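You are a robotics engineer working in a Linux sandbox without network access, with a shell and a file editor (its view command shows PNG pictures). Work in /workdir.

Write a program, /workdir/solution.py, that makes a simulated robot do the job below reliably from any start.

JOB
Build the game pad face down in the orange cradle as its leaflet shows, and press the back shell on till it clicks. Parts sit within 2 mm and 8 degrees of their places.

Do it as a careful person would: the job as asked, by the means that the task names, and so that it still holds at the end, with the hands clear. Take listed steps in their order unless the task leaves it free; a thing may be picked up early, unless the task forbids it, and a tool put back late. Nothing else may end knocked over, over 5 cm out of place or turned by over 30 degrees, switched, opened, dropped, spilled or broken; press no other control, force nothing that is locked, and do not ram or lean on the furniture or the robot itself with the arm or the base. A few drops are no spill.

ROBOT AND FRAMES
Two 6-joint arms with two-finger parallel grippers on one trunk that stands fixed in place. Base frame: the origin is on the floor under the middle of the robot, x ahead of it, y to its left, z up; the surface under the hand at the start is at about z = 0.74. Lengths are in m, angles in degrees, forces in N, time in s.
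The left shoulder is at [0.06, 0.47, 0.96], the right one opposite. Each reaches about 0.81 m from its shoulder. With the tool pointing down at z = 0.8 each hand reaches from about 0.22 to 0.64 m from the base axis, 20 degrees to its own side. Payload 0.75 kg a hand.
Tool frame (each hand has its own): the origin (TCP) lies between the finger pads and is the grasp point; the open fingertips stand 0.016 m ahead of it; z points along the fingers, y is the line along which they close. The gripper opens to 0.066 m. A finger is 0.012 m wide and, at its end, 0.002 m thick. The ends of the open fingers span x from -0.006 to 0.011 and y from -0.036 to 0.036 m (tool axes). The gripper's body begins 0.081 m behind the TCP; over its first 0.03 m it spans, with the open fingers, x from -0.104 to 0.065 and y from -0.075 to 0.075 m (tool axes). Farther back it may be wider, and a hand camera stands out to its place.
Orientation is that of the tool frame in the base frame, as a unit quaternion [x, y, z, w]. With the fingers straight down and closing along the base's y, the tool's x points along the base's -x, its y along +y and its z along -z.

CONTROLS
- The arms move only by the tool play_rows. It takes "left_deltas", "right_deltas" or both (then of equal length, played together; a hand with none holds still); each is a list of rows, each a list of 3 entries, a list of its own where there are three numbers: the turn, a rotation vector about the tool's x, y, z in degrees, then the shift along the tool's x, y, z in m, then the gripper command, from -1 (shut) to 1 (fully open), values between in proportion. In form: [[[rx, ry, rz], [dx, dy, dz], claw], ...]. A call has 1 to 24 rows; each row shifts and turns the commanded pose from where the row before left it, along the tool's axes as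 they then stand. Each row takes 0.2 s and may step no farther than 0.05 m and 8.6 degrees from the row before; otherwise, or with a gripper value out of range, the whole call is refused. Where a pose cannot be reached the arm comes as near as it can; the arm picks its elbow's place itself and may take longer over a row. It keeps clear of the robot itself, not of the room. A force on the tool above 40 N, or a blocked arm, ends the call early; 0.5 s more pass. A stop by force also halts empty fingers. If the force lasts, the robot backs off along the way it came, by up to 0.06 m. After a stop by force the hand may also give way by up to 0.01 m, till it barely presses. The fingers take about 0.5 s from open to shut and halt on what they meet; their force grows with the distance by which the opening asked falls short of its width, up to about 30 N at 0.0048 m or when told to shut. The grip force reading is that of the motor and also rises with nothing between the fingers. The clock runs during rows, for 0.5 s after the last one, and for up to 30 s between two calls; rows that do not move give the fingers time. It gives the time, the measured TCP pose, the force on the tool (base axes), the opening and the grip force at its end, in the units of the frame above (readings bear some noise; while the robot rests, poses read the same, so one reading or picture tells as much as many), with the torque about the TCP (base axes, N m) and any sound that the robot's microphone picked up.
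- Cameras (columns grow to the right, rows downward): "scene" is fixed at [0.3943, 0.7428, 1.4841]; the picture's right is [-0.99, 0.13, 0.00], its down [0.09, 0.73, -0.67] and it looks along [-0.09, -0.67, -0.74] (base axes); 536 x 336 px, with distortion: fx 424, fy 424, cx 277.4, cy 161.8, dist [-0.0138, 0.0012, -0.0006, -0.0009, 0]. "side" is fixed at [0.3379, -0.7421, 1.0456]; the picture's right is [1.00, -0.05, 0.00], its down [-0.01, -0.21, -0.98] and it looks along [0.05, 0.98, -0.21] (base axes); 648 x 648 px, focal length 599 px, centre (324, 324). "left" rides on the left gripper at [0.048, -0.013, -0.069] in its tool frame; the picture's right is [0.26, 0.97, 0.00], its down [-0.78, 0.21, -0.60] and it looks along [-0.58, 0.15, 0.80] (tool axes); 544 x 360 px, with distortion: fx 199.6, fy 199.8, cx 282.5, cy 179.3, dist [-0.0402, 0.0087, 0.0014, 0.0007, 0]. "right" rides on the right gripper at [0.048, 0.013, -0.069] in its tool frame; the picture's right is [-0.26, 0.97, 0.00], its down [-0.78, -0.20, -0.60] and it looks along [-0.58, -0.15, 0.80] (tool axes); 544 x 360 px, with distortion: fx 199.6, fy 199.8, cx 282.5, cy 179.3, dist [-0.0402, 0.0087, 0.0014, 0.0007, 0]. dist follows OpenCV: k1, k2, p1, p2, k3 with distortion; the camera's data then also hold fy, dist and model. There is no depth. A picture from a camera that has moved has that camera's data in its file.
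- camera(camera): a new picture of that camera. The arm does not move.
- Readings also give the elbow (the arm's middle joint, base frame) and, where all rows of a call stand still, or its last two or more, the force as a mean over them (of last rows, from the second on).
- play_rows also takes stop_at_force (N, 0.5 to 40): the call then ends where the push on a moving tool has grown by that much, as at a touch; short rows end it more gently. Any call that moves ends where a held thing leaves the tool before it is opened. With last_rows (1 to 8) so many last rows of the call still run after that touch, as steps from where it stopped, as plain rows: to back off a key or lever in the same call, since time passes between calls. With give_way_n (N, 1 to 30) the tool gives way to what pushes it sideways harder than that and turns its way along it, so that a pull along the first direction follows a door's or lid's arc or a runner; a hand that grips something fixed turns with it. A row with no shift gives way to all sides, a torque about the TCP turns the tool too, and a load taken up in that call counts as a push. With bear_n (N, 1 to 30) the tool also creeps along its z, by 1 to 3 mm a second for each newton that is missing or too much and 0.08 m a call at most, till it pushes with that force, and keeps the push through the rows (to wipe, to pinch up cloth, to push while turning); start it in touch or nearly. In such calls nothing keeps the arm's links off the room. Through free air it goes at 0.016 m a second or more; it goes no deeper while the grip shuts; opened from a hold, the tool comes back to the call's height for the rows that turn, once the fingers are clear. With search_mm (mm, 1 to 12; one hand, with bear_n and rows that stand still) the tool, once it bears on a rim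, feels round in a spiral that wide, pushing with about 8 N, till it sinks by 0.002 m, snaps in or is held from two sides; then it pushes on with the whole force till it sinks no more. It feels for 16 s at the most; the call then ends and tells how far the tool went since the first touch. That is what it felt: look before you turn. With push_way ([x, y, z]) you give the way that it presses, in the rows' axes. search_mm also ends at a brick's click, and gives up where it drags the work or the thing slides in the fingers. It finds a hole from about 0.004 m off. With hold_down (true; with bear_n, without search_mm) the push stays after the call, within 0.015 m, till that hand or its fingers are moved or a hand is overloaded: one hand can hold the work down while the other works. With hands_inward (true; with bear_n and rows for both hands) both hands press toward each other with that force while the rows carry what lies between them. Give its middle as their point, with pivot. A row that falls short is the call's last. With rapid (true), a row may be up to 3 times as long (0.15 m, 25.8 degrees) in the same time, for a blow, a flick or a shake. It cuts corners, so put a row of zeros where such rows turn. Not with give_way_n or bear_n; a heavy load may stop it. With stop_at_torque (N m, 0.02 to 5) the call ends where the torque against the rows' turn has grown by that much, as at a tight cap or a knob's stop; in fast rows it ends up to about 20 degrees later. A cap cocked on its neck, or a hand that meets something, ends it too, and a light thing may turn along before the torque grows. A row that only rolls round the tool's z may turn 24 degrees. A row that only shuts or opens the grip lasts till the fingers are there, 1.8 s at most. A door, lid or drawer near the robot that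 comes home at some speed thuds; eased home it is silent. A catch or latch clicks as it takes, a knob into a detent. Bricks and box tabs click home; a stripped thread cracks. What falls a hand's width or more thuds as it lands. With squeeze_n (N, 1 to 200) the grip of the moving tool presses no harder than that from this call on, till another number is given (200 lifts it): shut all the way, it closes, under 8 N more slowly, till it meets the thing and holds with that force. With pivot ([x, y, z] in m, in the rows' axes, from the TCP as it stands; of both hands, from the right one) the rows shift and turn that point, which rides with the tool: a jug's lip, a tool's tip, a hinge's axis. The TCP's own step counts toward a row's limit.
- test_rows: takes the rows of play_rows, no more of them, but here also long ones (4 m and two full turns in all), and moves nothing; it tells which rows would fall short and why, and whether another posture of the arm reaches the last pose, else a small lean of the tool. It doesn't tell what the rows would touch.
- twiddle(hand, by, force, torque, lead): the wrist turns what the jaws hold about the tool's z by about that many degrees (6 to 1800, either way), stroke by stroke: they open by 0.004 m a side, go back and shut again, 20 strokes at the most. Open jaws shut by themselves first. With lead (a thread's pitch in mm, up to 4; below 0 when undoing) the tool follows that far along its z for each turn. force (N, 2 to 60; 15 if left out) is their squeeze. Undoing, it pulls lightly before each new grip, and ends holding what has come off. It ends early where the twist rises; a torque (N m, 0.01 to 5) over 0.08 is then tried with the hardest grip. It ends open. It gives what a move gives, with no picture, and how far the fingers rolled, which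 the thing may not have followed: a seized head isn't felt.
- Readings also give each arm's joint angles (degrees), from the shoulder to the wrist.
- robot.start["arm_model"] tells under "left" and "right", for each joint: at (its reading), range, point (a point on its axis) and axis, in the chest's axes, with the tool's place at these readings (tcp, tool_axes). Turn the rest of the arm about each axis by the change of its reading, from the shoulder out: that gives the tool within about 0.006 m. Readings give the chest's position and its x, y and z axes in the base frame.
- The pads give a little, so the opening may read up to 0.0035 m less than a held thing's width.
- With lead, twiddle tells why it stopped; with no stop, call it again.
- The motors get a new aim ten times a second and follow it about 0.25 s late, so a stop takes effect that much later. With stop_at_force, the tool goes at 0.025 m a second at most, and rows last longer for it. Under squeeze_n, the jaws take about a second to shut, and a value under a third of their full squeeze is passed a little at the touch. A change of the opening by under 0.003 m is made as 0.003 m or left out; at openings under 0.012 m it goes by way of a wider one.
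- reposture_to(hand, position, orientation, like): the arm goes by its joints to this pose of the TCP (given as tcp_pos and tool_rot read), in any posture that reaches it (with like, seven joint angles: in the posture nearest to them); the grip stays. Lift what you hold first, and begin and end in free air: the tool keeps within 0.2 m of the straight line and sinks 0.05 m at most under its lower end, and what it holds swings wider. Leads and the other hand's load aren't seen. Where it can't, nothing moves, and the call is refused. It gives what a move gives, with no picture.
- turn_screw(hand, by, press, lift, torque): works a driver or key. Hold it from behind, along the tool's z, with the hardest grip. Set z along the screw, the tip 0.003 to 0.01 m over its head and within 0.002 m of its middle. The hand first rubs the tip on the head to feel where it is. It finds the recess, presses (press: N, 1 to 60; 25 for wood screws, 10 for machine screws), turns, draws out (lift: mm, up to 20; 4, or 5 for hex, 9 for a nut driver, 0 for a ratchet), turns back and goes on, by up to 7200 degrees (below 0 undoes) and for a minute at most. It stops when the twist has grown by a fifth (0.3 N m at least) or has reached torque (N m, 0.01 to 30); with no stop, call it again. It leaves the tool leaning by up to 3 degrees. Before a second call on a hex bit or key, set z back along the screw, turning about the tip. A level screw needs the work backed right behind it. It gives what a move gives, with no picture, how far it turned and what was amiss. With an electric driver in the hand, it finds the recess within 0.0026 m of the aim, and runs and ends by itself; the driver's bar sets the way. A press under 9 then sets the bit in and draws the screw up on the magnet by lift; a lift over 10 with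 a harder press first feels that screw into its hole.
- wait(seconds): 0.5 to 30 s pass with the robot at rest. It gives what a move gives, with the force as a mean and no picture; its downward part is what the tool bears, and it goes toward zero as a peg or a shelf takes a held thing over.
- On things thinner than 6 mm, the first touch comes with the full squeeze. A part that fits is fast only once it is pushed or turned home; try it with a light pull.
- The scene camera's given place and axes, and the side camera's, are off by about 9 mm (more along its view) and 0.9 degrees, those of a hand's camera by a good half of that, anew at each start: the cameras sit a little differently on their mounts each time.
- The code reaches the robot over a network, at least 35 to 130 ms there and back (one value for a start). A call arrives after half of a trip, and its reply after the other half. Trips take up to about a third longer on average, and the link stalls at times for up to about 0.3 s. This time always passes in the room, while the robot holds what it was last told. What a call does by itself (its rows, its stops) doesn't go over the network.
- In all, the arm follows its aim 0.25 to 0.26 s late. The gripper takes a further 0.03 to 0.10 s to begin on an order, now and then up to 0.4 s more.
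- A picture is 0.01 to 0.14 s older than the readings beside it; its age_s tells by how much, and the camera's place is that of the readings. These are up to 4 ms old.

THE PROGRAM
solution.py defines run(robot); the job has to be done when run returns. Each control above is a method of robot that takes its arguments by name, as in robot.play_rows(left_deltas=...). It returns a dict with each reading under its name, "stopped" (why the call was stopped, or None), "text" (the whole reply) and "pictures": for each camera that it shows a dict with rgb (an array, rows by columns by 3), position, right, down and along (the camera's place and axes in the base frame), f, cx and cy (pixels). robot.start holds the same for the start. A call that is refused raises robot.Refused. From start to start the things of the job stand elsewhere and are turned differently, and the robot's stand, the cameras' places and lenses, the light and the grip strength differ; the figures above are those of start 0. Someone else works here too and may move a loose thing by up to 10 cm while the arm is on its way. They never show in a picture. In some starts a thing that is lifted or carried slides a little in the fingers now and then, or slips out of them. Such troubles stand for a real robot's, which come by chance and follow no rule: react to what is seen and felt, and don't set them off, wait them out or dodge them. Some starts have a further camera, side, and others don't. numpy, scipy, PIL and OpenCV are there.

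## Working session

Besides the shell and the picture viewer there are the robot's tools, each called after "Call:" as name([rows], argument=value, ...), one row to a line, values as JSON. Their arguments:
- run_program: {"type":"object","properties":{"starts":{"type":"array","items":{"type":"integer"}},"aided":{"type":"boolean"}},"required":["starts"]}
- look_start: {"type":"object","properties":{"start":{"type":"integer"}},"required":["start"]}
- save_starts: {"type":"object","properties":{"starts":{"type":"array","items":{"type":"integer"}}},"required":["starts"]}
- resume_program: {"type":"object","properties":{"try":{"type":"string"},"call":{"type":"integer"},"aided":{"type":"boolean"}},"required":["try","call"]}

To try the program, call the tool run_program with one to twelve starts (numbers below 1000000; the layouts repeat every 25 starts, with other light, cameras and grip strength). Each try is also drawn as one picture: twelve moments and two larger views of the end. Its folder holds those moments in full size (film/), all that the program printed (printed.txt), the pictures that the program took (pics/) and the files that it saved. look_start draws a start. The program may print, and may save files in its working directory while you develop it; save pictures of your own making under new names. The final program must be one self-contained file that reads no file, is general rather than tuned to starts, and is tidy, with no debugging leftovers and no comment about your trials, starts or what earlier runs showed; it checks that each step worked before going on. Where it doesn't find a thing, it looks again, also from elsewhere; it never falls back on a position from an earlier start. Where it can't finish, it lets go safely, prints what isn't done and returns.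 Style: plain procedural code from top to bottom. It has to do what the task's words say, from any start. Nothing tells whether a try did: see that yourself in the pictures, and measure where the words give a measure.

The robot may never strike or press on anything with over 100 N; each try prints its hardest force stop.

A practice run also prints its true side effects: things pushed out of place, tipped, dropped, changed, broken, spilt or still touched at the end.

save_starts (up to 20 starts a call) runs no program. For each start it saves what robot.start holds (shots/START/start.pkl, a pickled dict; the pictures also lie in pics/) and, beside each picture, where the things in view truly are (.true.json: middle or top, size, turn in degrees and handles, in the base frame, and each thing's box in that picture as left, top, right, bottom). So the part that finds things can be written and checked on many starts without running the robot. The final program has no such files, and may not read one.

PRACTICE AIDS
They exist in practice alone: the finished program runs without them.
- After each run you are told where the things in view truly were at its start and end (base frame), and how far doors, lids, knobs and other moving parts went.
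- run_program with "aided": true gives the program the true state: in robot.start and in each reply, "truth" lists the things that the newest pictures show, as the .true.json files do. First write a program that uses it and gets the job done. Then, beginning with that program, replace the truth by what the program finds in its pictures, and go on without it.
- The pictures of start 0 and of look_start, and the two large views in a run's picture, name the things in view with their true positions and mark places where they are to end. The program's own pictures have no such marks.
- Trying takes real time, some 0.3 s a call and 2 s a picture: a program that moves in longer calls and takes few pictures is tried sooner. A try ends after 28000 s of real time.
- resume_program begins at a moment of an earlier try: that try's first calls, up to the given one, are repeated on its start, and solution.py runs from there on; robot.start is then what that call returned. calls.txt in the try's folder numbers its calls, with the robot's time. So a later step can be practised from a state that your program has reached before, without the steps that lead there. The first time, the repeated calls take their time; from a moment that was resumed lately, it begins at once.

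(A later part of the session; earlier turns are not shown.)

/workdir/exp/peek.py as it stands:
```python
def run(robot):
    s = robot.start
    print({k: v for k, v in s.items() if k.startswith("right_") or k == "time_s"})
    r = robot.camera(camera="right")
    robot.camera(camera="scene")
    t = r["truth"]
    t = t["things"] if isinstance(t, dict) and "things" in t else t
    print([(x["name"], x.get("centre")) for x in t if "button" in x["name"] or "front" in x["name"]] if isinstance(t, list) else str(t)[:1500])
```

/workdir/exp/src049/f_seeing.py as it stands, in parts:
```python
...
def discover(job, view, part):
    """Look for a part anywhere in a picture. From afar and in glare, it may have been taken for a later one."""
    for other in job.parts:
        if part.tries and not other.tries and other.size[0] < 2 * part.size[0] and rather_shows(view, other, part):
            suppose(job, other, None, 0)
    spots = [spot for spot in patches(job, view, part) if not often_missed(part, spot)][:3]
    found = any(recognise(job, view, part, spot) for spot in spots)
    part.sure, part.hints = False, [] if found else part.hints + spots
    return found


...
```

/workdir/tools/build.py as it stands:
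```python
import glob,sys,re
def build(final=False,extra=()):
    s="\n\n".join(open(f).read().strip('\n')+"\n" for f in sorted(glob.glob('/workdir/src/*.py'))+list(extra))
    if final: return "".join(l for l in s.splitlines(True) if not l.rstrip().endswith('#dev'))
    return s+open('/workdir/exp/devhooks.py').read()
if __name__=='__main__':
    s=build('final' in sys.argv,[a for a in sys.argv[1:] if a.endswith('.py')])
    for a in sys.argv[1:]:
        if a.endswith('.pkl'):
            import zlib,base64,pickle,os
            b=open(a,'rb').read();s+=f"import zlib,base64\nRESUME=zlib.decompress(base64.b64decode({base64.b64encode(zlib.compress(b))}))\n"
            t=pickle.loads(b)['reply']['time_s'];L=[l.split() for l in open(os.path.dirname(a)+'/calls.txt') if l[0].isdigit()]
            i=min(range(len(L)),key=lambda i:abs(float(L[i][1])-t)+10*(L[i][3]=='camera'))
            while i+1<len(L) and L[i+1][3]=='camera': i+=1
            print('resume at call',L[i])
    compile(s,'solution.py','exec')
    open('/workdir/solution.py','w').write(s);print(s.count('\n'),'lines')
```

View /tmp/m.png

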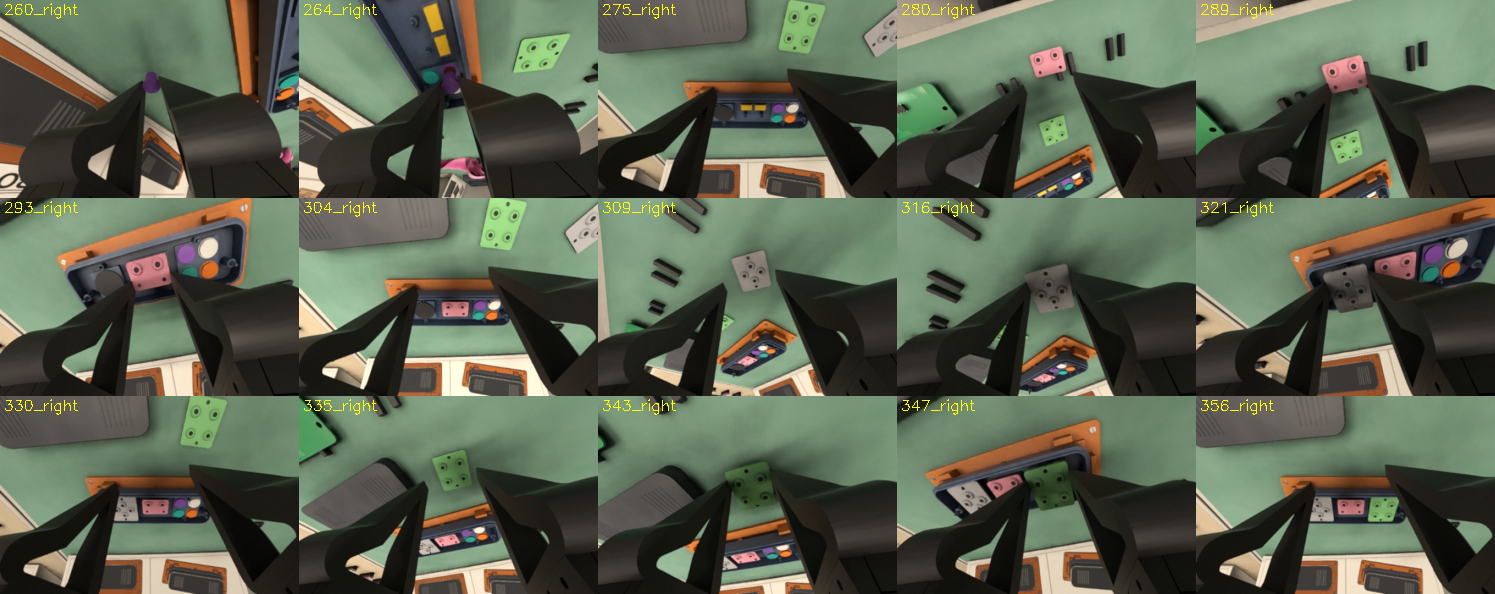

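Call:
run_program(starts=[722,723,724,800,801,803,804,805,806,807,808,809])

```text
start 722: the program ran to its end; ended at 569 s after 442 calls; force stops 0; side effects: none; picture: runs/052_start722/film.png
truly, at the start (base frame, m): front shell middle [0.371, -0.034, 0.752], turned -98.0 degrees; direction key middle [0.464, 0.058, 0.747], turned -103.0 degrees; pad button middle [0.468, -0.273, 0.747], turned -151.0 degrees; pad button middle [0.228, -0.323, 0.747], turned -176.0 degrees; pad button middle [0.535, -0.094, 0.747], turned 85.0 degrees; pad button middle [0.532, -0.322, 0.747], turned -76.0 degrees; menu key middle [0.418, 0.137, 0.747], turned -118.0 degrees; menu key middle [0.461, 0.176, 0.747], turned -10.0 degrees; direction contact pad middle [0.326, 0.108, 0.742], turned -61.0 degrees; button contact pad middle [0.287, -0.002, 0.748], turned -81.0 degrees; menu contact pad middle [0.25, -0.092, 0.746], turned -100.0 degrees; pad circuit board middle [0.248, -0.216, 0.751], turned -85.0 degrees; back shell middle [0.346, -0.247, 0.748], turned -87.0 degrees; clock oscillator middle [0.415, -0.425, 0.751], turned -90.0 degrees; program chip middle [0.47, -0.425, 0.749], turned -90.0 degrees; relay middle [0.415, -0.49, 0.758], turned -90.0 degrees
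truly, at the end (base frame, m): front shell middle [0.463, -0.115, 0.763], turned -90.0 degrees; direction key middle [0.463, -0.16, 0.755], turned 180.0 degrees; pad button middle [0.473, -0.06, 0.755], turned -13.0 degrees; pad button middle [0.473, -0.08, 0.755], turned 82.0 degrees; pad button middle [0.453, -0.06, 0.755], turned 127.0 degrees; pad button middle [0.453, -0.08, 0.755], turned -45.0 degrees; menu key middle [0.452, -0.106, 0.755], turned -90.0 degrees; menu key middle [0.452, -0.125, 0.755], turned -90.0 degrees; direction contact pad middle [0.463, -0.16, 0.765], turned -90.0 degrees; button contact pad middle [0.463, -0.07, 0.765], turned -90.0 degrees; menu contact pad middle [0.458, -0.115, 0.765], turned -90.0 degrees; pad circuit board middle [0.462, -0.115, 0.772], turned -90.0 degrees; back shell middle [0.463, -0.115, 0.774], turned -90.0 degrees; contact cleaner can middle [0.283, 0.565, 0.792], turned -90.0 degrees; clock oscillator middle [0.415, -0.425, 0.751], turned -90.0 degrees; relay middle [0.415, -0.49, 0.758], turned -90.0 degrees
The game pad is built and its back shell has clicked home.

start 723: the program ran to its end; ended at 681 s after 470 calls; force stops 0; side effects: none; picture: runs/052_start723/film.png
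truly, at the start (base frame, m): front shell middle [0.464, 0.294, 0.752], turned -13.0 degrees; direction key middle [0.302, 0.226, 0.747], turned 103.0 degrees; pad button middle [0.49, -0.217, 0.747], turned -141.0 degrees; pad button middle [0.577, -0.032, 0.747], turned 84.0 degrees; pad button middle [0.516, -0.122, 0.747], turned -94.0 degrees; pad button middle [0.587, 0.108, 0.747], turned 174.0 degrees; menu key middle [0.548, 0.11, 0.747], turned -7.0 degrees; menu key middle [0.348, 0.041, 0.747], turned -114.0 degrees; direction contact pad middle [0.366, 0.202, 0.742], turned -110.0 degrees; button contact pad middle [0.349, 0.093, 0.747], turned -89.0 degrees; menu contact pad middle [0.311, -0.011, 0.748], turned -104.0 degrees; pad circuit board middle [0.314, -0.154, 0.753], turned -93.0 degrees; back shell middle [0.41, -0.045, 0.748], turned -90.0 degrees; pink cloth middle [0.516, 0.433, 0.759], its own corners [[0.488, 0.395, 0.741], [0.443, 0.465, 0.76], [0.446, 0.408, 0.757], [0.647, 0.37, 0.757]], 23% lying open; clock oscillator middle [0.465, -0.325, 0.751], turned -90.0 degrees; program chip middle [0.52, -0.325, 0.749], turned -90.0 degrees
truly, at the end (base frame, m): front shell middle [0.513, -0.015, 0.763], turned -90.0 degrees; direction key middle [0.513, -0.061, 0.755], turned 0.0 degrees; pad button middle [0.522, 0.04, 0.755], turned -1.0 degrees; pad button middle [0.523, 0.02, 0.755], turned 90.0 degrees; pad button middle [0.503, 0.04, 0.755], turned -100.0 degrees; pad button middle [0.503, 0.02, 0.755], turned 164.0 degrees; menu key middle [0.501, -0.025, 0.755], turned 90.0 degrees; menu key middle [0.502, -0.006, 0.755], turned -90.0 degrees; direction contact pad middle [0.513, -0.061, 0.765], turned 90.0 degrees;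 button contact pad middle [0.513, 0.03, 0.765], turned -90.0 degrees; menu contact pad middle [0.508, -0.016, 0.765], turned -90.0 degrees; pad circuit board middle [0.513, -0.015, 0.772], turned -90.0 degrees; back shell middle [0.513, -0.015, 0.774], turned -90.0 degrees; memory module middle [0.41, -0.485, 0.757], turned -90.0 degrees; relay middle [0.465, -0.39, 0.758], turned -90.0 degrees; memory module middle [0.465, -0.485, 0.757], turned -90.0 degrees
The game pad is built and its back shell has clicked home.

start 724: the program crashed; ended at 336 s after 231 calls; force stops 0; side effects: none; picture: runs/052_start724/film.png
truly, at the start (base frame, m): front shell middle [0.426, 0.033, 0.752], turned -96.0 degrees; direction key middle [0.54, 0.101, 0.747], turned 2.0 degrees; pad button middle [0.6, -0.168, 0.747], turned 75.0 degrees; pad button middle [0.542, -0.192, 0.747], turned -171.0 degrees; pad button middle [0.598, -0.029, 0.747], turned -54.0 degrees; pad button middle [0.614, 0.02, 0.747], turned -74.0 degrees; menu key middle [0.552, 0.22, 0.747], turned 107.0 degrees; menu key middle [0.465, 0.142, 0.747], turned 171.0 degrees; direction contact pad middle [0.318, 0.082, 0.748], turned -101.0 degrees; button contact pad middle [0.334, 0.018, 0.75], turned -103.0 degrees; menu contact pad middle [0.32, -0.054, 0.75], turned -100.0 degrees; pad circuit board middle [0.328, -0.2, 0.753], turned -79.0 degrees; back shell middle [0.414, -0.177, 0.748], turned -90.0 degrees; clock oscillator middle [0.465, -0.375, 0.751], turned -90.0 degrees; pink cloth middle [0.516, 0.383, 0.759], its own corners [[0.488, 0.344, 0.741], [0.443, 0.415, 0.76], [0.446, 0.357, 0.757], [0.647, 0.319, 0.757]], 23% lying open; program chip middle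 [0.52, -0.375, 0.749], turned -90.0 degrees
truly, at the end (base frame, m): front shell middle [0.5, -0.064, 0.767], turned -95.0 degrees; direction key middle [0.495, -0.109, 0.759], turned -5.0 degrees; pad button middle [0.513, -0.01, 0.757], turned 163.0 degrees; pad button middle [0.542, -0.192, 0.747], turned -171.0 degrees; pad button middle [0.598, -0.029, 0.747], turned -54.0 degrees; pad button middle [0.614, 0.02, 0.747], turned -74.0 degrees; menu key middle [0.487, -0.073, 0.761], turned -95.0 degrees; menu key middle [0.489, -0.054, 0.761], turned 86.0 degrees; direction contact pad middle [0.318, 0.082, 0.748], turned -101.0 degrees; button contact pad middle [0.334, 0.018, 0.75], turned -103.0 degrees; menu contact pad middle [0.32, -0.054, 0.75], turned -100.0 degrees; pad circuit board middle [0.328, -0.2, 0.753], turned -79.0 degrees; back shell middle [0.414, -0.177, 0.748], turned -90.0 degrees; clock oscillator middle [0.465, -0.375, 0.751], turned -90.0 degrees; program chip middle [0.52, -0.375, 0.749], turned -90.0 degrees; contact cleaner can middle [0.333, 0.615, 0.792], turned -90.0 degrees
The orange button is not seen lying in its seat.
The front shell is not seen lying in its seat.
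Traceback (most recent call last):
  File "solution.py", line 2113, in run
    assemble(job)
    ~~~~~~~~^^^^^
  File "solution.py", line 2107, in assemble
    advance(job, part)
    ~~~~~~~^^^^^^^^^^^
  File "solution.py", line 2068, in advance
    plan = hover_over(job, part)
  File "solution.py", line 1698, in hover_over
    plan = make_plan(job, part)
  File "solution.py", line 1566, in make_plan
    seat = where(base_of(job, part)) @ shift(0, 0, part.let_go * MM) @ part.seat
           ~~~~~~~~~~~~~~~~~~~~~~~~~~^~~~~~~~~~~~~~~~~~~~~~~~~~~~~~~
ValueError: matmul: Input operand 0 does not have enough dimensions (has 0, gufunc core with signature (n?,k),(k,m?)->(n?,m?) requires 1)

start 800: the program ran to its end; ended at 578 s after 412 calls; force stops 0; side effects: none; picture: runs/052_start800/film.png
truly, at the start (base frame, m): front shell middle [0.373, 0.131, 0.752], turned -89.0 degrees; direction key middle [0.48, 0.376, 0.747], turned 54.0 degrees; pad button middle [0.243, 0.045, 0.747], turned 41.0 degrees; pad button middle [0.535, 0.14, 0.747], turned -109.0 degrees; pad button middle [0.576, -0.074, 0.747], turned 21.0 degrees; pad button middle [0.291, -0.179, 0.747], turned 47.0 degrees; menu key middle [0.542, -0.031, 0.747], turned 83.0 degrees; menu key middle [0.336, 0.267, 0.747], turned 60.0 degrees; direction contact pad middle [0.382, 0.313, 0.742], turned -91.0 degrees; button contact pad middle [0.254, 0.179, 0.748], turned -77.0 degrees; menu contact pad middle [0.304, 0.068, 0.742], turned -69.0 degrees; pad circuit board middle [0.275, -0.066, 0.753], turned -83.0 degrees; back shell middle [0.375, -0.085, 0.748], turned -76.0 degrees; clock oscillator middle [0.415, -0.275, 0.751], turned -90.0 degrees; program chip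 middle [0.47, -0.275, 0.749], turned -90.0 degrees; relay middle [0.415, -0.34, 0.758], turned -90.0 degrees
truly, at the end (base frame, m): front shell middle [0.463, 0.036, 0.763], turned -90.0 degrees; direction key middle [0.462, -0.01, 0.755], turned -90.0 degrees; pad button middle [0.473, 0.091, 0.755], turned 141.0 degrees; pad button middle [0.473, 0.07, 0.755], turned -110.0 degrees; pad button middle [0.453, 0.09, 0.755], turned 16.0 degrees; pad button middle [0.453, 0.07, 0.755], turned 165.0 degrees; menu key middle [0.452, 0.026, 0.755], turned 88.0 degrees; menu key middle [0.451, 0.045, 0.755], turned -90.0 degrees; direction contact pad middle [0.463, -0.009, 0.765], turned 90.0 degrees; button contact pad middle [0.463, 0.08, 0.765], turned 90.0 degrees; menu contact pad middle [0.458, 0.036, 0.765], turned -90.0 degrees; pad circuit board middle [0.463, 0.036, 0.772], turned -90.0 degrees; back shell middle [0.463, 0.036, 0.774], turned -90.0 degrees; memory module middle [0.36, -0.435, 0.757], turned -90.0 degrees; memory module middle [0.415, -0.435, 0.757], turned -90.0 degrees; relay middle [0.415, -0.34, 0.758], turned -90.0 degrees
The game pad is built and its back shell has clicked home.

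start 801: the program ran to its end; ended at 566 s after 404 calls; force stops 0; side effects: none; picture: runs/052_start801/film.png
truly, at the start (base frame, m): front shell middle [0.358, 0.082, 0.752], turned -96.0 degrees; direction key middle [0.479, 0.237, 0.747], turned -80.0 degrees; pad button middle [0.227, -0.08, 0.747], turned 67.0 degrees; pad button middle [0.455, 0.12, 0.747], turned -156.0 degrees; pad button middle [0.354, -0.24, 0.747], turned 46.0 degrees; pad button middle [0.513, -0.125, 0.747], turned -52.0 degrees; menu key middle [0.323, 0.219, 0.747], turned 103.0 degrees; menu key middle [0.557, 0.007, 0.747], turned 53.0 degrees; direction contact pad middle [0.263, 0.099, 0.75], turned -70.0 degrees; button contact pad middle [0.279, 0.027, 0.75], turned -87.0 degrees; menu contact pad middle [0.247, -0.031, 0.742], turned -111.0 degrees; pad circuit board middle [0.265, -0.186, 0.753], turned -73.0 degrees; back shell middle [0.358, -0.112, 0.748], turned 88.0 degrees; pink cloth middle [0.466, 0.383, 0.759], its own corners [[0.438, 0.344, 0.741], [0.393, 0.415, 0.76], [0.396, 0.357, 0.757], [0.597, 0.319, 0.757]], 23% lying open; clock oscillator middle [0.415, -0.375, 0.751], turned -90.0 degrees
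truly, at the end (base frame, m): front shell middle [0.463, -0.065, 0.763], turned -90.0 degrees; direction key middle [0.462, -0.11, 0.755], turned -90.0 degrees; pad button middle [0.472, -0.01, 0.755], turned -38.0 degrees; pad button middle [0.472, -0.03, 0.755], turned -95.0 degrees; pad button middle [0.453, -0.011, 0.755], turned -110.0 degrees; pad button middle [0.453, -0.031, 0.755], turned -19.0 degrees; menu key middle [0.452, -0.074, 0.755], turned -90.0 degrees; menu key middle [0.451, -0.055, 0.755], turned 90.0 degrees; direction contact pad middle [0.462, -0.11, 0.765], turned 90.0 degrees; button contact pad middle [0.463, -0.02, 0.765], turned -90.0 degrees; menu contact pad middle [0.458, -0.065, 0.765], turned -90.0 degrees; pad circuit board middle [0.463, -0.066, 0.772], turned -90.0 degrees; back shell middle [0.463, -0.065, 0.774], turned 90.0 degrees; relay middle [0.415, -0.44, 0.758], turned -90.0 degrees; memory module middle [0.36, -0.535, 0.757], turned -90.0 degrees; clock oscillator middle [0.415, -0.375, 0.751], turned -90.0 degrees
The game pad is built and its back shell has clicked home.

start 803: the program ran to its end; ended at 566 s after 423 calls; force stops 0; side effects: none; picture: runs/052_start803/film.png
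truly, at the start (base frame, m): front shell middle [0.437, 0.163, 0.752], turned -103.0 degrees; direction key middle [0.592, -0.025, 0.747], turned 121.0 degrees; pad button middle [0.28, 0.04, 0.747], turned 29.0 degrees; pad button middle [0.445, -0.175, 0.747], turned -163.0 degrees; pad button middle [0.612, 0.033, 0.747], turned 21.0 degrees; pad button middle [0.59, 0.114, 0.747], turned -19.0 degrees; menu key middle [0.563, -0.112, 0.747], turned 34.0 degrees; menu key middle [0.536, 0.183, 0.747], turned -168.0 degrees; direction contact pad middle [0.301, 0.25, 0.742], turned -77.0 degrees; button contact pad middle [0.335, 0.178, 0.748], turned -105.0 degrees; menu contact pad middle [0.336, 0.071, 0.748], turned -96.0 degrees; pad circuit board middle [0.311, -0.062, 0.753], turned -88.0 degrees; back shell middle [0.401, -0.061, 0.748], turned -84.0 degrees; clock oscillator middle [0.465, -0.275, 0.751], turned -90.0 degrees; relay middle [0.465, -0.34, 0.758], turned -90.0 degrees; program chip middle [0.52, -0.275, 0.749], turned -90.0 degrees
truly, at the end (base frame, m): front shell middle [0.513, 0.035, 0.763], turned -90.0 degrees; direction key middle [0.513, -0.009, 0.755], turned 90.0 degrees; pad button middle [0.523, 0.09, 0.755], turned -16.0 degrees; pad button middle [0.523, 0.07, 0.755], turned -81.0 degrees; pad button middle [0.503, 0.09, 0.755], turned 94.0 degrees; pad button middle [0.503, 0.07, 0.755], turned -23.0 degrees; menu key middle [0.501, 0.045, 0.755], turned -90.0 degrees; menu key middle [0.502, 0.026, 0.755], turned 90.0 degrees; direction contact pad middle [0.513, -0.009, 0.765], turned 90.0 degrees; button contact pad middle [0.513, 0.08, 0.765], turned -90.0 degrees; menu contact pad middle [0.507, 0.035, 0.765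], turned -90.0 degrees; pad circuit board middle [0.513, 0.035, 0.772], turned -90.0 degrees; back shell middle [0.513, 0.035, 0.774], turned -90.0 degrees; memory module middle [0.41, -0.435, 0.757], turned -90.0 degrees; memory module middle [0.465, -0.435, 0.757], turned -90.0 degrees; relay middle [0.465, -0.34, 0.758], turned -90.0 degrees
The game pad is built and its back shell has clicked home.

start 804: the program ran to its end; ended at 614 s after 436 calls; force stops 0; side effects: none; picture: runs/052_start804/film.png
truly, at the start (base frame, m): front shell middle [0.443, 0.17, 0.752], turned -94.0 degrees; direction key middle [0.614, -0.145, 0.747], turned 80.0 degrees; pad button middle [0.557, -0.231, 0.747], turned -65.0 degrees; pad button middle [0.605, -0.05, 0.747], turned 147.0 degrees; pad button middle [0.39, -0.281, 0.747], turned -73.0 degrees; pad button middle [0.541, 0.094, 0.747], turned -74.0 degrees; menu key middle [0.279, 0.11, 0.747], turned -136.0 degrees; menu key middle [0.628, 0.13, 0.747], turned 43.0 degrees; direction contact pad middle [0.355, 0.125, 0.746], turned -73.0 degrees; button contact pad middle [0.326, 0.035, 0.75], turned -71.0 degrees; menu contact pad middle [0.418, -0.013, 0.742], turned -66.0 degrees; pad circuit board middle [0.305, -0.166, 0.753], turned -97.0 degrees; back shell middle [0.42, -0.139, 0.748], turned -79.0 degrees; pink cloth middle [0.516, 0.383, 0.759], its own corners [[0.488, 0.345, 0.741], [0.443, 0.415, 0.76], [0.446, 0.358, 0.757], [0.647, 0.32, 0.757]], 23% lying open
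truly, at the end (base frame, m): front shell middle [0.513, -0.065, 0.763], turned -90.0 degrees; direction key middle [0.513, -0.11, 0.755], turned 90.0 degrees; pad button middle [0.523, -0.01, 0.755], turned -76.0 degrees; pad button middle [0.523, -0.03, 0.755], turned 175.0 degrees; pad button middle [0.503, -0.01, 0.755], turned 2.0 degrees; pad button middle [0.503, -0.03, 0.755], turned -132.0 degrees; menu key middle [0.502, -0.055, 0.755], turned -90.0 degrees; menu key middle [0.502, -0.075, 0.755], turned 90.0 degrees; direction contact pad middle [0.513, -0.11, 0.765], turned 90.0 degrees; button contact pad middle [0.513, -0.02, 0.765], turned -90.0 degrees; menu contact pad middle [0.508, -0.065, 0.765], turned -90.0 degrees; pad circuit board middle [0.513, -0.065, 0.772], turned -90.0 degrees; back shell middle [0.513, -0.065, 0.774], turned -90.0 degrees; contact cleaner can middle [0.333, 0.615, 0.792], turned -90.0 degrees; memory module middle [0.41, -0.535, 0.757], turned -90.0 degrees; relay middle [0.465, -0.44, 0.758], turned -90.0 degrees
The game pad is built and its back shell has clicked home.

start 805: the program ran to its end; ended at 751 s after 519 calls; force stops 0; side effects: none; picture: runs/052_start805/film.png
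truly, at the start (base frame, m): front shell middle [0.408, 0.096, 0.752], turned -88.0 degrees; direction key middle [0.51, 0.22, 0.747], turned 161.0 degrees; pad button middle [0.478, 0.159, 0.747], turned 6.0 degrees; pad button middle [0.347, -0.184, 0.747], turned -23.0 degrees; pad button middle [0.588, -0.01, 0.747], turned 59.0 degrees; pad button middle [0.62, -0.046, 0.747], turned 71.0 degrees; menu key middle [0.346, 0.267, 0.747], turned 76.0 degrees; menu key middle [0.48, 0.278, 0.747], turned 54.0 degrees; direction contact pad middle [0.324, 0.216, 0.749], turned -88.0 degrees; button contact pad middle [0.414, 0.223, 0.742], turned -84.0 degrees; menu contact pad middle [0.321, 0.12, 0.75], turned -64.0 degrees; pad circuit board middle [0.321, -0.061, 0.753], turned -97.0 degrees; back shell middle [0.428, -0.116, 0.748], turned -87.0 degrees; pink cloth middle [0.516, 0.483, 0.759], its own corners [[0.488, 0.445, 0.741], [0.443, 0.515, 0.76], [0.446, 0.458, 0.757], [0.647, 0.42, 0.757]], 23% lying open; clock oscillator middle [0.465, -0.275, 0.751], turned -90.0 degrees; program chip middle [0.52, -0.275, 0.749], turned -90.0 degrees
truly, at the end (base frame, m): front shell middle [0.513, 0.036, 0.763], turned -90.0 degrees; direction key middle [0.513, -0.01, 0.755], turned 89.0 degrees; pad button middle [0.523, 0.091, 0.755], turned -103.0 degrees; pad button middle [0.522, 0.071, 0.755], turned 86.0 degrees; pad button middle [0.502, 0.091, 0.755], turned -95.0 degrees; pad button middle [0.502, 0.071, 0.755], turned 101.0 degrees; menu key middle [0.501, 0.045, 0.755], turned -90.0 degrees; menu key middle [0.502, 0.026, 0.755], turned -90.0 degrees; direction contact pad middle [0.513, -0.009, 0.765], turned 90.0 degrees; button contact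 pad middle [0.512, 0.081, 0.765], turned 90.0 degrees; menu contact pad middle [0.508, 0.035, 0.765], turned -90.0 degrees; pad circuit board middle [0.513, 0.036, 0.772], turned -90.0 degrees; back shell middle [0.513, 0.036, 0.774], turned -90.0 degrees; memory module middle [0.41, -0.435, 0.757], turned -90.0 degrees; memory module middle [0.465, -0.435, 0.757], turned -90.0 degrees; relay middle [0.465, -0.34, 0.758], turned -90.0 degrees
The purple button is not seen lying in its seat.
The game pad is built and its back shell has clicked home.

start 806: the program ran to its end; ended at 673 s after 490 calls; force stops 0; side effects: none; picture: runs/052_start806/film.png
truly, at the start (base frame, m): front shell middle [0.535, 0.232, 0.752], turned 21.0 degrees; direction key middle [0.468, 0.078, 0.747], turned -91.0 degrees; pad button middle [0.383, -0.274, 0.747], turned 61.0 degrees; pad button middle [0.54, -0.141, 0.747], turned 48.0 degrees; pad button middle [0.578, -0.097, 0.747], turned 46.0 degrees; pad button middle [0.225, -0.092, 0.747], turned 88.0 degrees; menu key middle [0.224, 0.028, 0.747], turned -74.0 degrees; menu key middle [0.537, -0.003, 0.747], turned -136.0 degrees; direction contact pad middle [0.369, 0.005, 0.742], turned -74.0 degrees; button contact pad middle [0.297, 0.027, 0.748], turned -95.0 degrees; menu contact pad middle [0.254, -0.037, 0.747], turned -100.0 degrees; pad circuit board middle [0.274, -0.167, 0.753], turned -89.0 degrees; back shell middle [0.362, -0.127, 0.748], turned -76.0 degrees; pink cloth middle [0.466, 0.383, 0.759], its own corners [[0.438, 0.345, 0.741], [0.393, 0.415, 0.76], [0.396, 0.358, 0.757], [0.597, 0.32, 0.757]], 23% lying open; clock oscillator middle [0.415, -0.375, 0.751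], turned -90.0 degrees; program chip middle [0.47, -0.375, 0.749], turned -90.0 degrees
truly, at the end (base frame, m): front shell middle [0.463, -0.065, 0.763], turned -90.0 degrees; direction key middle [0.463, -0.11, 0.755], turned 90.0 degrees; pad button middle [0.473, -0.01, 0.755], turned -41.0 degrees; pad button middle [0.473, -0.029, 0.755], turned 20.0 degrees; pad button middle [0.453, -0.01, 0.755], turned 21.0 degrees; pad button middle [0.453, -0.03, 0.755], turned -61.0 degrees; menu key middle [0.452, -0.075, 0.755], turned 90.0 degrees; menu key middle [0.452, -0.055, 0.755], turned -90.0 degrees; direction contact pad middle [0.463, -0.11, 0.765], turned -90.0 degrees; button contact pad middle [0.463, -0.02, 0.765], turned -90.0 degrees; menu contact pad middle [0.458, -0.065, 0.765], turned -90.0 degrees; pad circuit board middle [0.463, -0.065, 0.772], turned -90.0 degrees; back shell middle [0.463, -0.065, 0.774], turned 90.0 degrees; relay middle [0.415, -0.44, 0.758], turned -90.0 degrees; memory module middle [0.36, -0.535, 0.757], turned -90.0 degrees; clock oscillator middle [0.415, -0.375, 0.751], turned -90.0 degrees
The game pad is built and its back shell has clicked home.

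start 807: the program ran to its end; ended at 473 s after 391 calls; force stops 0; side effects: none; picture: runs/052_start807/film.png
truly, at the start (base frame, m): front shell middle [0.351, 0.158, 0.752], turned 19.0 degrees; direction key middle [0.485, -0.361, 0.747], turned -176.0 degrees; pad button middle [0.209, -0.279, 0.747], turned 161.0 degrees; pad button middle [0.566, -0.163, 0.747], turned -123.0 degrees; pad button middle [0.311, -0.389, 0.747], turned -110.0 degrees; pad button middle [0.583, -0.205, 0.747], turned 19.0 degrees; menu key middle [0.463, 0.038, 0.747], turned 32.0 degrees; menu key middle [0.56, -0.11, 0.747], turned -171.0 degrees; direction contact pad middle [0.357, -0.013, 0.742], turned -128.0 degrees; button contact pad middle [0.359, -0.116, 0.742], turned -96.0 degrees; menu contact pad middle [0.261, -0.094, 0.748], turned -93.0 degrees; pad circuit board middle [0.258, -0.282, 0.753], turned -91.0 degrees; back shell middle [0.346, -0.256, 0.748], turned 94.0 degrees; pink cloth middle [0.466, 0.283, 0.759], its own corners [[0.438, 0.244, 0.741], [0.393, 0.315, 0.76], [0.396, 0.257, 0.757], [0.597, 0.219, 0.757]], 23% lying open; clock oscillator middle [0.415, -0.475, 0.751], turned -90.0 degrees; program chip middle [0.47, -0.475, 0.749], turned -90.0 degrees
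truly, at the end (base frame, m): front shell middle [0.463, -0.165, 0.763], turned -90.0 degrees; direction key middle [0.463, -0.21, 0.755], turned -90.0 degrees; pad button middle [0.472, -0.11, 0.755], turned 79.0 degrees; pad button middle [0.473, -0.131, 0.755], turned -112.0 degrees; pad button middle [0.452, -0.11, 0.755], turned -31.0 degrees; pad button middle [0.453, -0.13, 0.755], turned 19.0 degrees; menu key middle [0.451, -0.175, 0.755], turned -89.0 degrees; menu key middle [0.451, -0.156, 0.755], turned 90.0 degrees; direction contact pad middle [0.463, -0.21, 0.765], turned -90.0 degrees; button contact pad middle [0.463, -0.12, 0.765], turned -90.0 degrees; menu contact pad middle [0.458, -0.165, 0.765], turned -90.0 degrees; pad circuit board middle [0.463, -0.165, 0.772], turned -90.0 degrees; back shell middle [0.463, -0.165, 0.774], turned 90.0 degrees; contact cleaner can middle [0.283, 0.515, 0.792], turned -90.0 degrees; clock oscillator middle [0.415, -0.475, 0.751], turned -90.0 degrees; grease pot middle [0.283, 0.577, 0.765], turned -90.0 degrees
The game pad is built and its back shell has clicked home.

start 808: the program ran to its end; ended at 565 s after 411 calls; force stops 0; side effects: none; picture: runs/052_start808/film.png
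truly, at the start (base frame, m): front shell middle [0.357, 0.136, 0.752], turned -90.0 degrees; direction key middle [0.225, 0.027, 0.747], turned -83.0 degrees; pad button middle [0.411, -0.103, 0.747], turned -120.0 degrees; pad button middle [0.49, 0.279, 0.747], turned -167.0 degrees; pad button middle [0.433, -0.179, 0.747], turned 5.0 degrees; pad button middle [0.545, -0.111, 0.747], turned -160.0 degrees; menu key middle [0.469, -0.096, 0.747], turned 31.0 degrees; menu key middle [0.505, 0.165, 0.747], turned -179.0 degrees; direction contact pad middle [0.311, 0.294, 0.742], turned -118.0 degrees; button contact pad middle [0.263, 0.14, 0.749], turned -94.0 degrees; menu contact pad middle [0.278, 0.07, 0.749], turned -96.0 degrees; pad circuit board middle [0.281, -0.08, 0.753], turned -91.0 degrees; back shell middle [0.353, -0.065, 0.748], turned -90.0 degrees; pink cloth middle [0.466, 0.483, 0.759], its own corners [[0.438, 0.444, 0.741], [0.393, 0.515, 0.76], [0.396, 0.457, 0.757], [0.597, 0.419, 0.757]], 23% lying open; clock oscillator middle [0.415, -0.275, 0.751], turned -90.0 degrees; program chip middle [0.47, -0.275, 0.749], turned -90.0 degrees
truly, at the end (base frame, m): front shell middle [0.463, 0.035, 0.763], turned -90.0 degrees; direction key middle [0.463, -0.009, 0.755], turned 90.0 degrees; pad button middle [0.473, 0.09, 0.755], turned -172.0 degrees; pad button middle [0.473, 0.07, 0.755], turned 136.0 degrees; pad button middle [0.453, 0.09, 0.755], turned -155.0 degrees; pad button middle [0.453, 0.07, 0.755], turned -122.0 degrees; menu key middle [0.452, 0.045, 0.755], turned 90.0 degrees; menu key middle [0.452, 0.026, 0.755], turned 90.0 degrees; direction contact pad middle [0.463, -0.009, 0.765], turned 90.0 degrees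; button contact pad middle [0.463, 0.08, 0.765], turned 90.0 degrees; menu contact pad middle [0.458, 0.035, 0.765], turned -90.0 degrees; pad circuit board middle [0.463, 0.035, 0.772], turned -90.0 degrees; back shell middle [0.463, 0.035, 0.774], turned -90.0 degrees; memory module middle [0.36, -0.435, 0.757], turned -90.0 degrees; memory module middle [0.415, -0.435, 0.757], turned -90.0 degrees; relay middle [0.415, -0.34, 0.758], turned -90.0 degrees
The game pad is built and its back shell has clicked home.

start 809: the program ran to its end; ended at 677 s after 504 calls; force stops 0; side effects: none; picture: runs/052_start809/film.png
truly, at the start (base frame, m): front shell middle [0.431, 0.213, 0.752], turned -134.0 degrees; direction key middle [0.569, 0.162, 0.747], turned 116.0 degrees; pad button middle [0.342, -0.074, 0.747], turned 4.0 degrees; pad button middle [0.577, 0.045, 0.747], turned 65.0 degrees; pad button middle [0.561, -0.104, 0.747], turned -88.0 degrees; pad button middle [0.542, -0.265, 0.747], turned -11.0 degrees; menu key middle [0.602, 0.229, 0.747], turned 141.0 degrees; menu key middle [0.495, -0.207, 0.747], turned -45.0 degrees; direction contact pad middle [0.365, 0.057, 0.742], turned -116.0 degrees; button contact pad middle [0.293, 0.099, 0.748], turned -89.0 degrees; menu contact pad middle [0.26, -0.011, 0.742], turned -82.0 degrees; pad circuit board middle [0.246, -0.161, 0.75], turned -90.0 degrees; back shell middle [0.35, -0.2, 0.748], turned -96.0 degrees; pink cloth middle [0.466, 0.383, 0.759], its own corners [[0.438, 0.344, 0.741], [0.393, 0.415, 0.76], [0.396, 0.357, 0.757], [0.597, 0.319, 0.757]], 23% lying open; clock oscillator middle [0.415, -0.375, 0.751], turned -90.0 degrees; program chip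 middle [0.47, -0.375, 0.749], turned -90.0 degrees
truly, at the end (base frame, m): front shell middle [0.463, -0.065, 0.763], turned -90.0 degrees; direction key middle [0.462, -0.11, 0.755], turned 90.0 degrees; pad button middle [0.472, -0.01, 0.755], turned -92.0 degrees; pad button middle [0.473, -0.03, 0.755], turned -86.0 degrees; pad button middle [0.453, -0.01, 0.755], turned -75.0 degrees; pad button middle [0.453, -0.031, 0.755], turned 103.0 degrees; menu key middle [0.451, -0.075, 0.755], turned 90.0 degrees; menu key middle [0.451, -0.056, 0.755], turned 90.0 degrees; direction contact pad middle [0.462, -0.111, 0.765], turned 90.0 degrees; button contact pad middle [0.463, -0.02, 0.765], turned -90.0 degrees; menu contact pad middle [0.458, -0.065, 0.765], turned -90.0 degrees; pad circuit board middle [0.462, -0.066, 0.772], turned -90.0 degrees; back shell middle [0.463, -0.065, 0.774], turned 90.0 degrees; relay middle [0.415, -0.44, 0.758], turned -90.0 degrees; memory module middle [0.36, -0.535, 0.757], turned -90.0 degrees; clock oscillator middle [0.415, -0.375, 0.751], turned -90.0 degrees
The game pad is built and its back shell has clicked home.
```

```bash
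cd /workdir && sed -i 's/if part.tries and not other.tries and other.size\[0\] < 2 \* part.size\[0\] and rather_shows/if part.tries and not other.tries and other.kind == part.kind and rather_shows/' src/f_seeing.py && python tools/build.py final && diff solution.py exp/final049.py; cp solution.py exp/final053.py
cd runs/052_start724; awk '$1>=150 && $1<=231 {printf "%s%s ",$1,($4=="camera"?"c":"")}' calls.txt; echo; cd pics; ls *.png | tail -22 | tr '\n' ' '; python /workdir/tools/mont.py /tmp/m.png 4 0.85 crop=70,0,490,280 $(ls *.png | tail -16)
```

```text
2120 lines
1050c1050
<         if part.tries and not other.tries and other.kind == part.kind and rather_shows(view, other, part):
---
>         if part.tries and not other.tries and other.size[0] < 2 * part.size[0] and rather_shows(view, other, part):
150c 151 152 153c 154 155c 156 157 158 159c 160 161c 162 163 164 165 166 167 168c 169 170 171c 172 173c 174 175 176 177 178 179 180c 181 182c 183 184c 185 186 187 188 189 190 191 192 193 194 195 196c 197 198c 199 200 201c 202 203c 204 205 206 207c 208 209c 210 211c 212 213 214 215 216 217 218 219 220 221c 222 223c 224 225c 226 227c 228 229c 230 231c 
185_left.png 189_left.png 192_left.png 200_right.png 203_right.png 205_right.png 212_right.png 215_right.png 217_right.png 230_right.png 232_right.png 235_right.png 237_right.png 241_right.png 244_right.png 246_right.png 256_right.png 258_right.png 261_right.png 263_right.png 265_right.png 267_right.png 
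```

View /tmp/m.png

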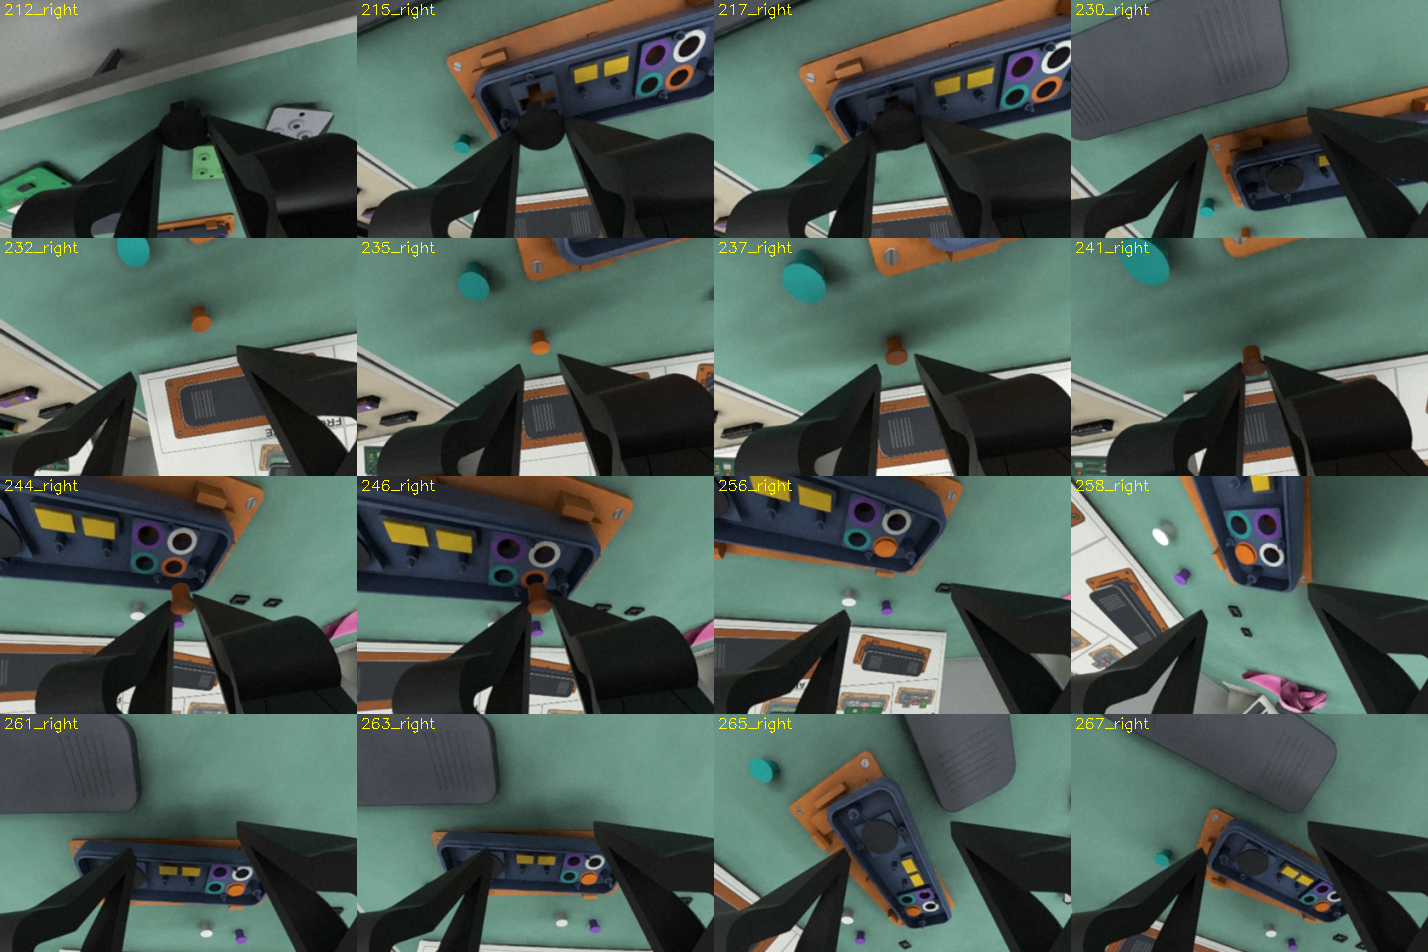

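```bash
cd /workdir && cp exp/peek.py solution.py && sed -n '/^211 /,/^221 /p' runs/052_start724/calls.txt | tr '\n' ';'
```

```text
211 308.3 s camera;212 309.4 s play_rows;213 310.4 s play_rows;214 311.4 s play_rows;215 312.3 s play_rows;216 313.1 s play_rows;217 314.4 s play_rows;218 316.0 s play_rows;219 317.1 s play_rows;220 318.7 s play_rows;221 318.8 s camera;
```

Call:
resume_program(try="runs/052_start724", call=217, aided=true)

```text
start 724: the program ran to its end; ended at 315 s after 2 calls; force stops 0; side effects: pad front is still touched; pad orange is still touched; picture: runs/053_start724/film.png
truly, at the start (base frame, m): front shell middle [0.426, 0.033, 0.752], turned -96.0 degrees; direction key middle [0.54, 0.101, 0.747], turned 2.0 degrees; pad button middle [0.6, -0.168, 0.747], turned 75.0 degrees; pad button middle [0.542, -0.192, 0.747], turned -171.0 degrees; pad button middle [0.598, -0.029, 0.747], turned -54.0 degrees; pad button middle [0.614, 0.02, 0.747], turned -74.0 degrees; menu key middle [0.552, 0.22, 0.747], turned 107.0 degrees; menu key middle [0.465, 0.142, 0.747], turned 171.0 degrees; direction contact pad middle [0.318, 0.082, 0.748], turned -101.0 degrees; button contact pad middle [0.334, 0.018, 0.75], turned -103.0 degrees; menu contact pad middle [0.32, -0.054, 0.75], turned -100.0 degrees; pad circuit board middle [0.328, -0.2, 0.753], turned -79.0 degrees; back shell middle [0.414, -0.177, 0.748], turned -90.0 degrees; clock oscillator middle [0.465, -0.375, 0.751], turned -90.0 degrees; pink cloth middle [0.516, 0.383, 0.759], its own corners [[0.488, 0.344, 0.741], [0.443, 0.415, 0.76], [0.446, 0.357, 0.757], [0.647, 0.319, 0.757]], 23% lying open; program chip middle [0.52, -0.375, 0.749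], turned -90.0 degrees
truly, at the end (base frame, m): front shell middle [0.513, -0.065, 0.763], turned -90.0 degrees; direction key middle [0.513, -0.111, 0.755], turned 0.0 degrees; pad button middle [0.523, -0.01, 0.755], turned 108.0 degrees; pad button middle [0.542, -0.192, 0.747], turned -171.0 degrees; pad button middle [0.598, -0.029, 0.747], turned -54.0 degrees; pad button middle [0.614, 0.02, 0.747], turned -74.0 degrees; menu key middle [0.502, -0.075, 0.755], turned -90.0 degrees; menu key middle [0.502, -0.056, 0.755], turned 90.0 degrees; direction contact pad middle [0.318, 0.082, 0.748], turned -101.0 degrees; button contact pad middle [0.334, 0.018, 0.75], turned -103.0 degrees; menu contact pad middle [0.32, -0.054, 0.75], turned -100.0 degrees; pad circuit board middle [0.328, -0.2, 0.753], turned -79.0 degrees; back shell middle [0.414, -0.177, 0.748], turned -90.0 degrees; leaflet middle [0.772, -0.049, 0.873], turned -96.0 degrees; contact cleaner can middle [0.333, 0.615, 0.792], turned -90.0 degrees; pink cloth middle [0.516, 0.383, 0.759], its own corners [[0.488, 0.344, 0.741], [0.443, 0.415, 0.76], [0.446, 0.357, 0.757], [0.647, 0.319, 0.757]], 23% lying open
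{'time_s': 314.4, 'right_tcp_pos': [0.5239, -0.0191, 0.7787], 'right_tool_rot': [-0.236, 0.943, 0.08, 0.222], 'right_contact_force': [-3.7, -3.6, 1.2], 'right_mean force': [-4.27, -4.73, 1.55], 'right_moment': [0.03, -0.06, 0.03], 'right_gripper_width': 0.0156, 'right_gripper_force': 0.6, 'right_joint angles': [45.9, 56.2, 0.0, 57.5, -8.5, 39.9, 23.0], 'right_elbow': [0.257, -0.267, 1.0768]}
[('front shell', [0.513, -0.065, 0.763]), ('pad button', [0.522, -0.01, 0.755]), ('pad button', [0.542, -0.192, 0.747]), ('pad button', [0.598, -0.029, 0.747]), ('pad button', [0.614, 0.02, 0.747]), ('button contact pad', [0.334, 0.018, 0.75])]
```

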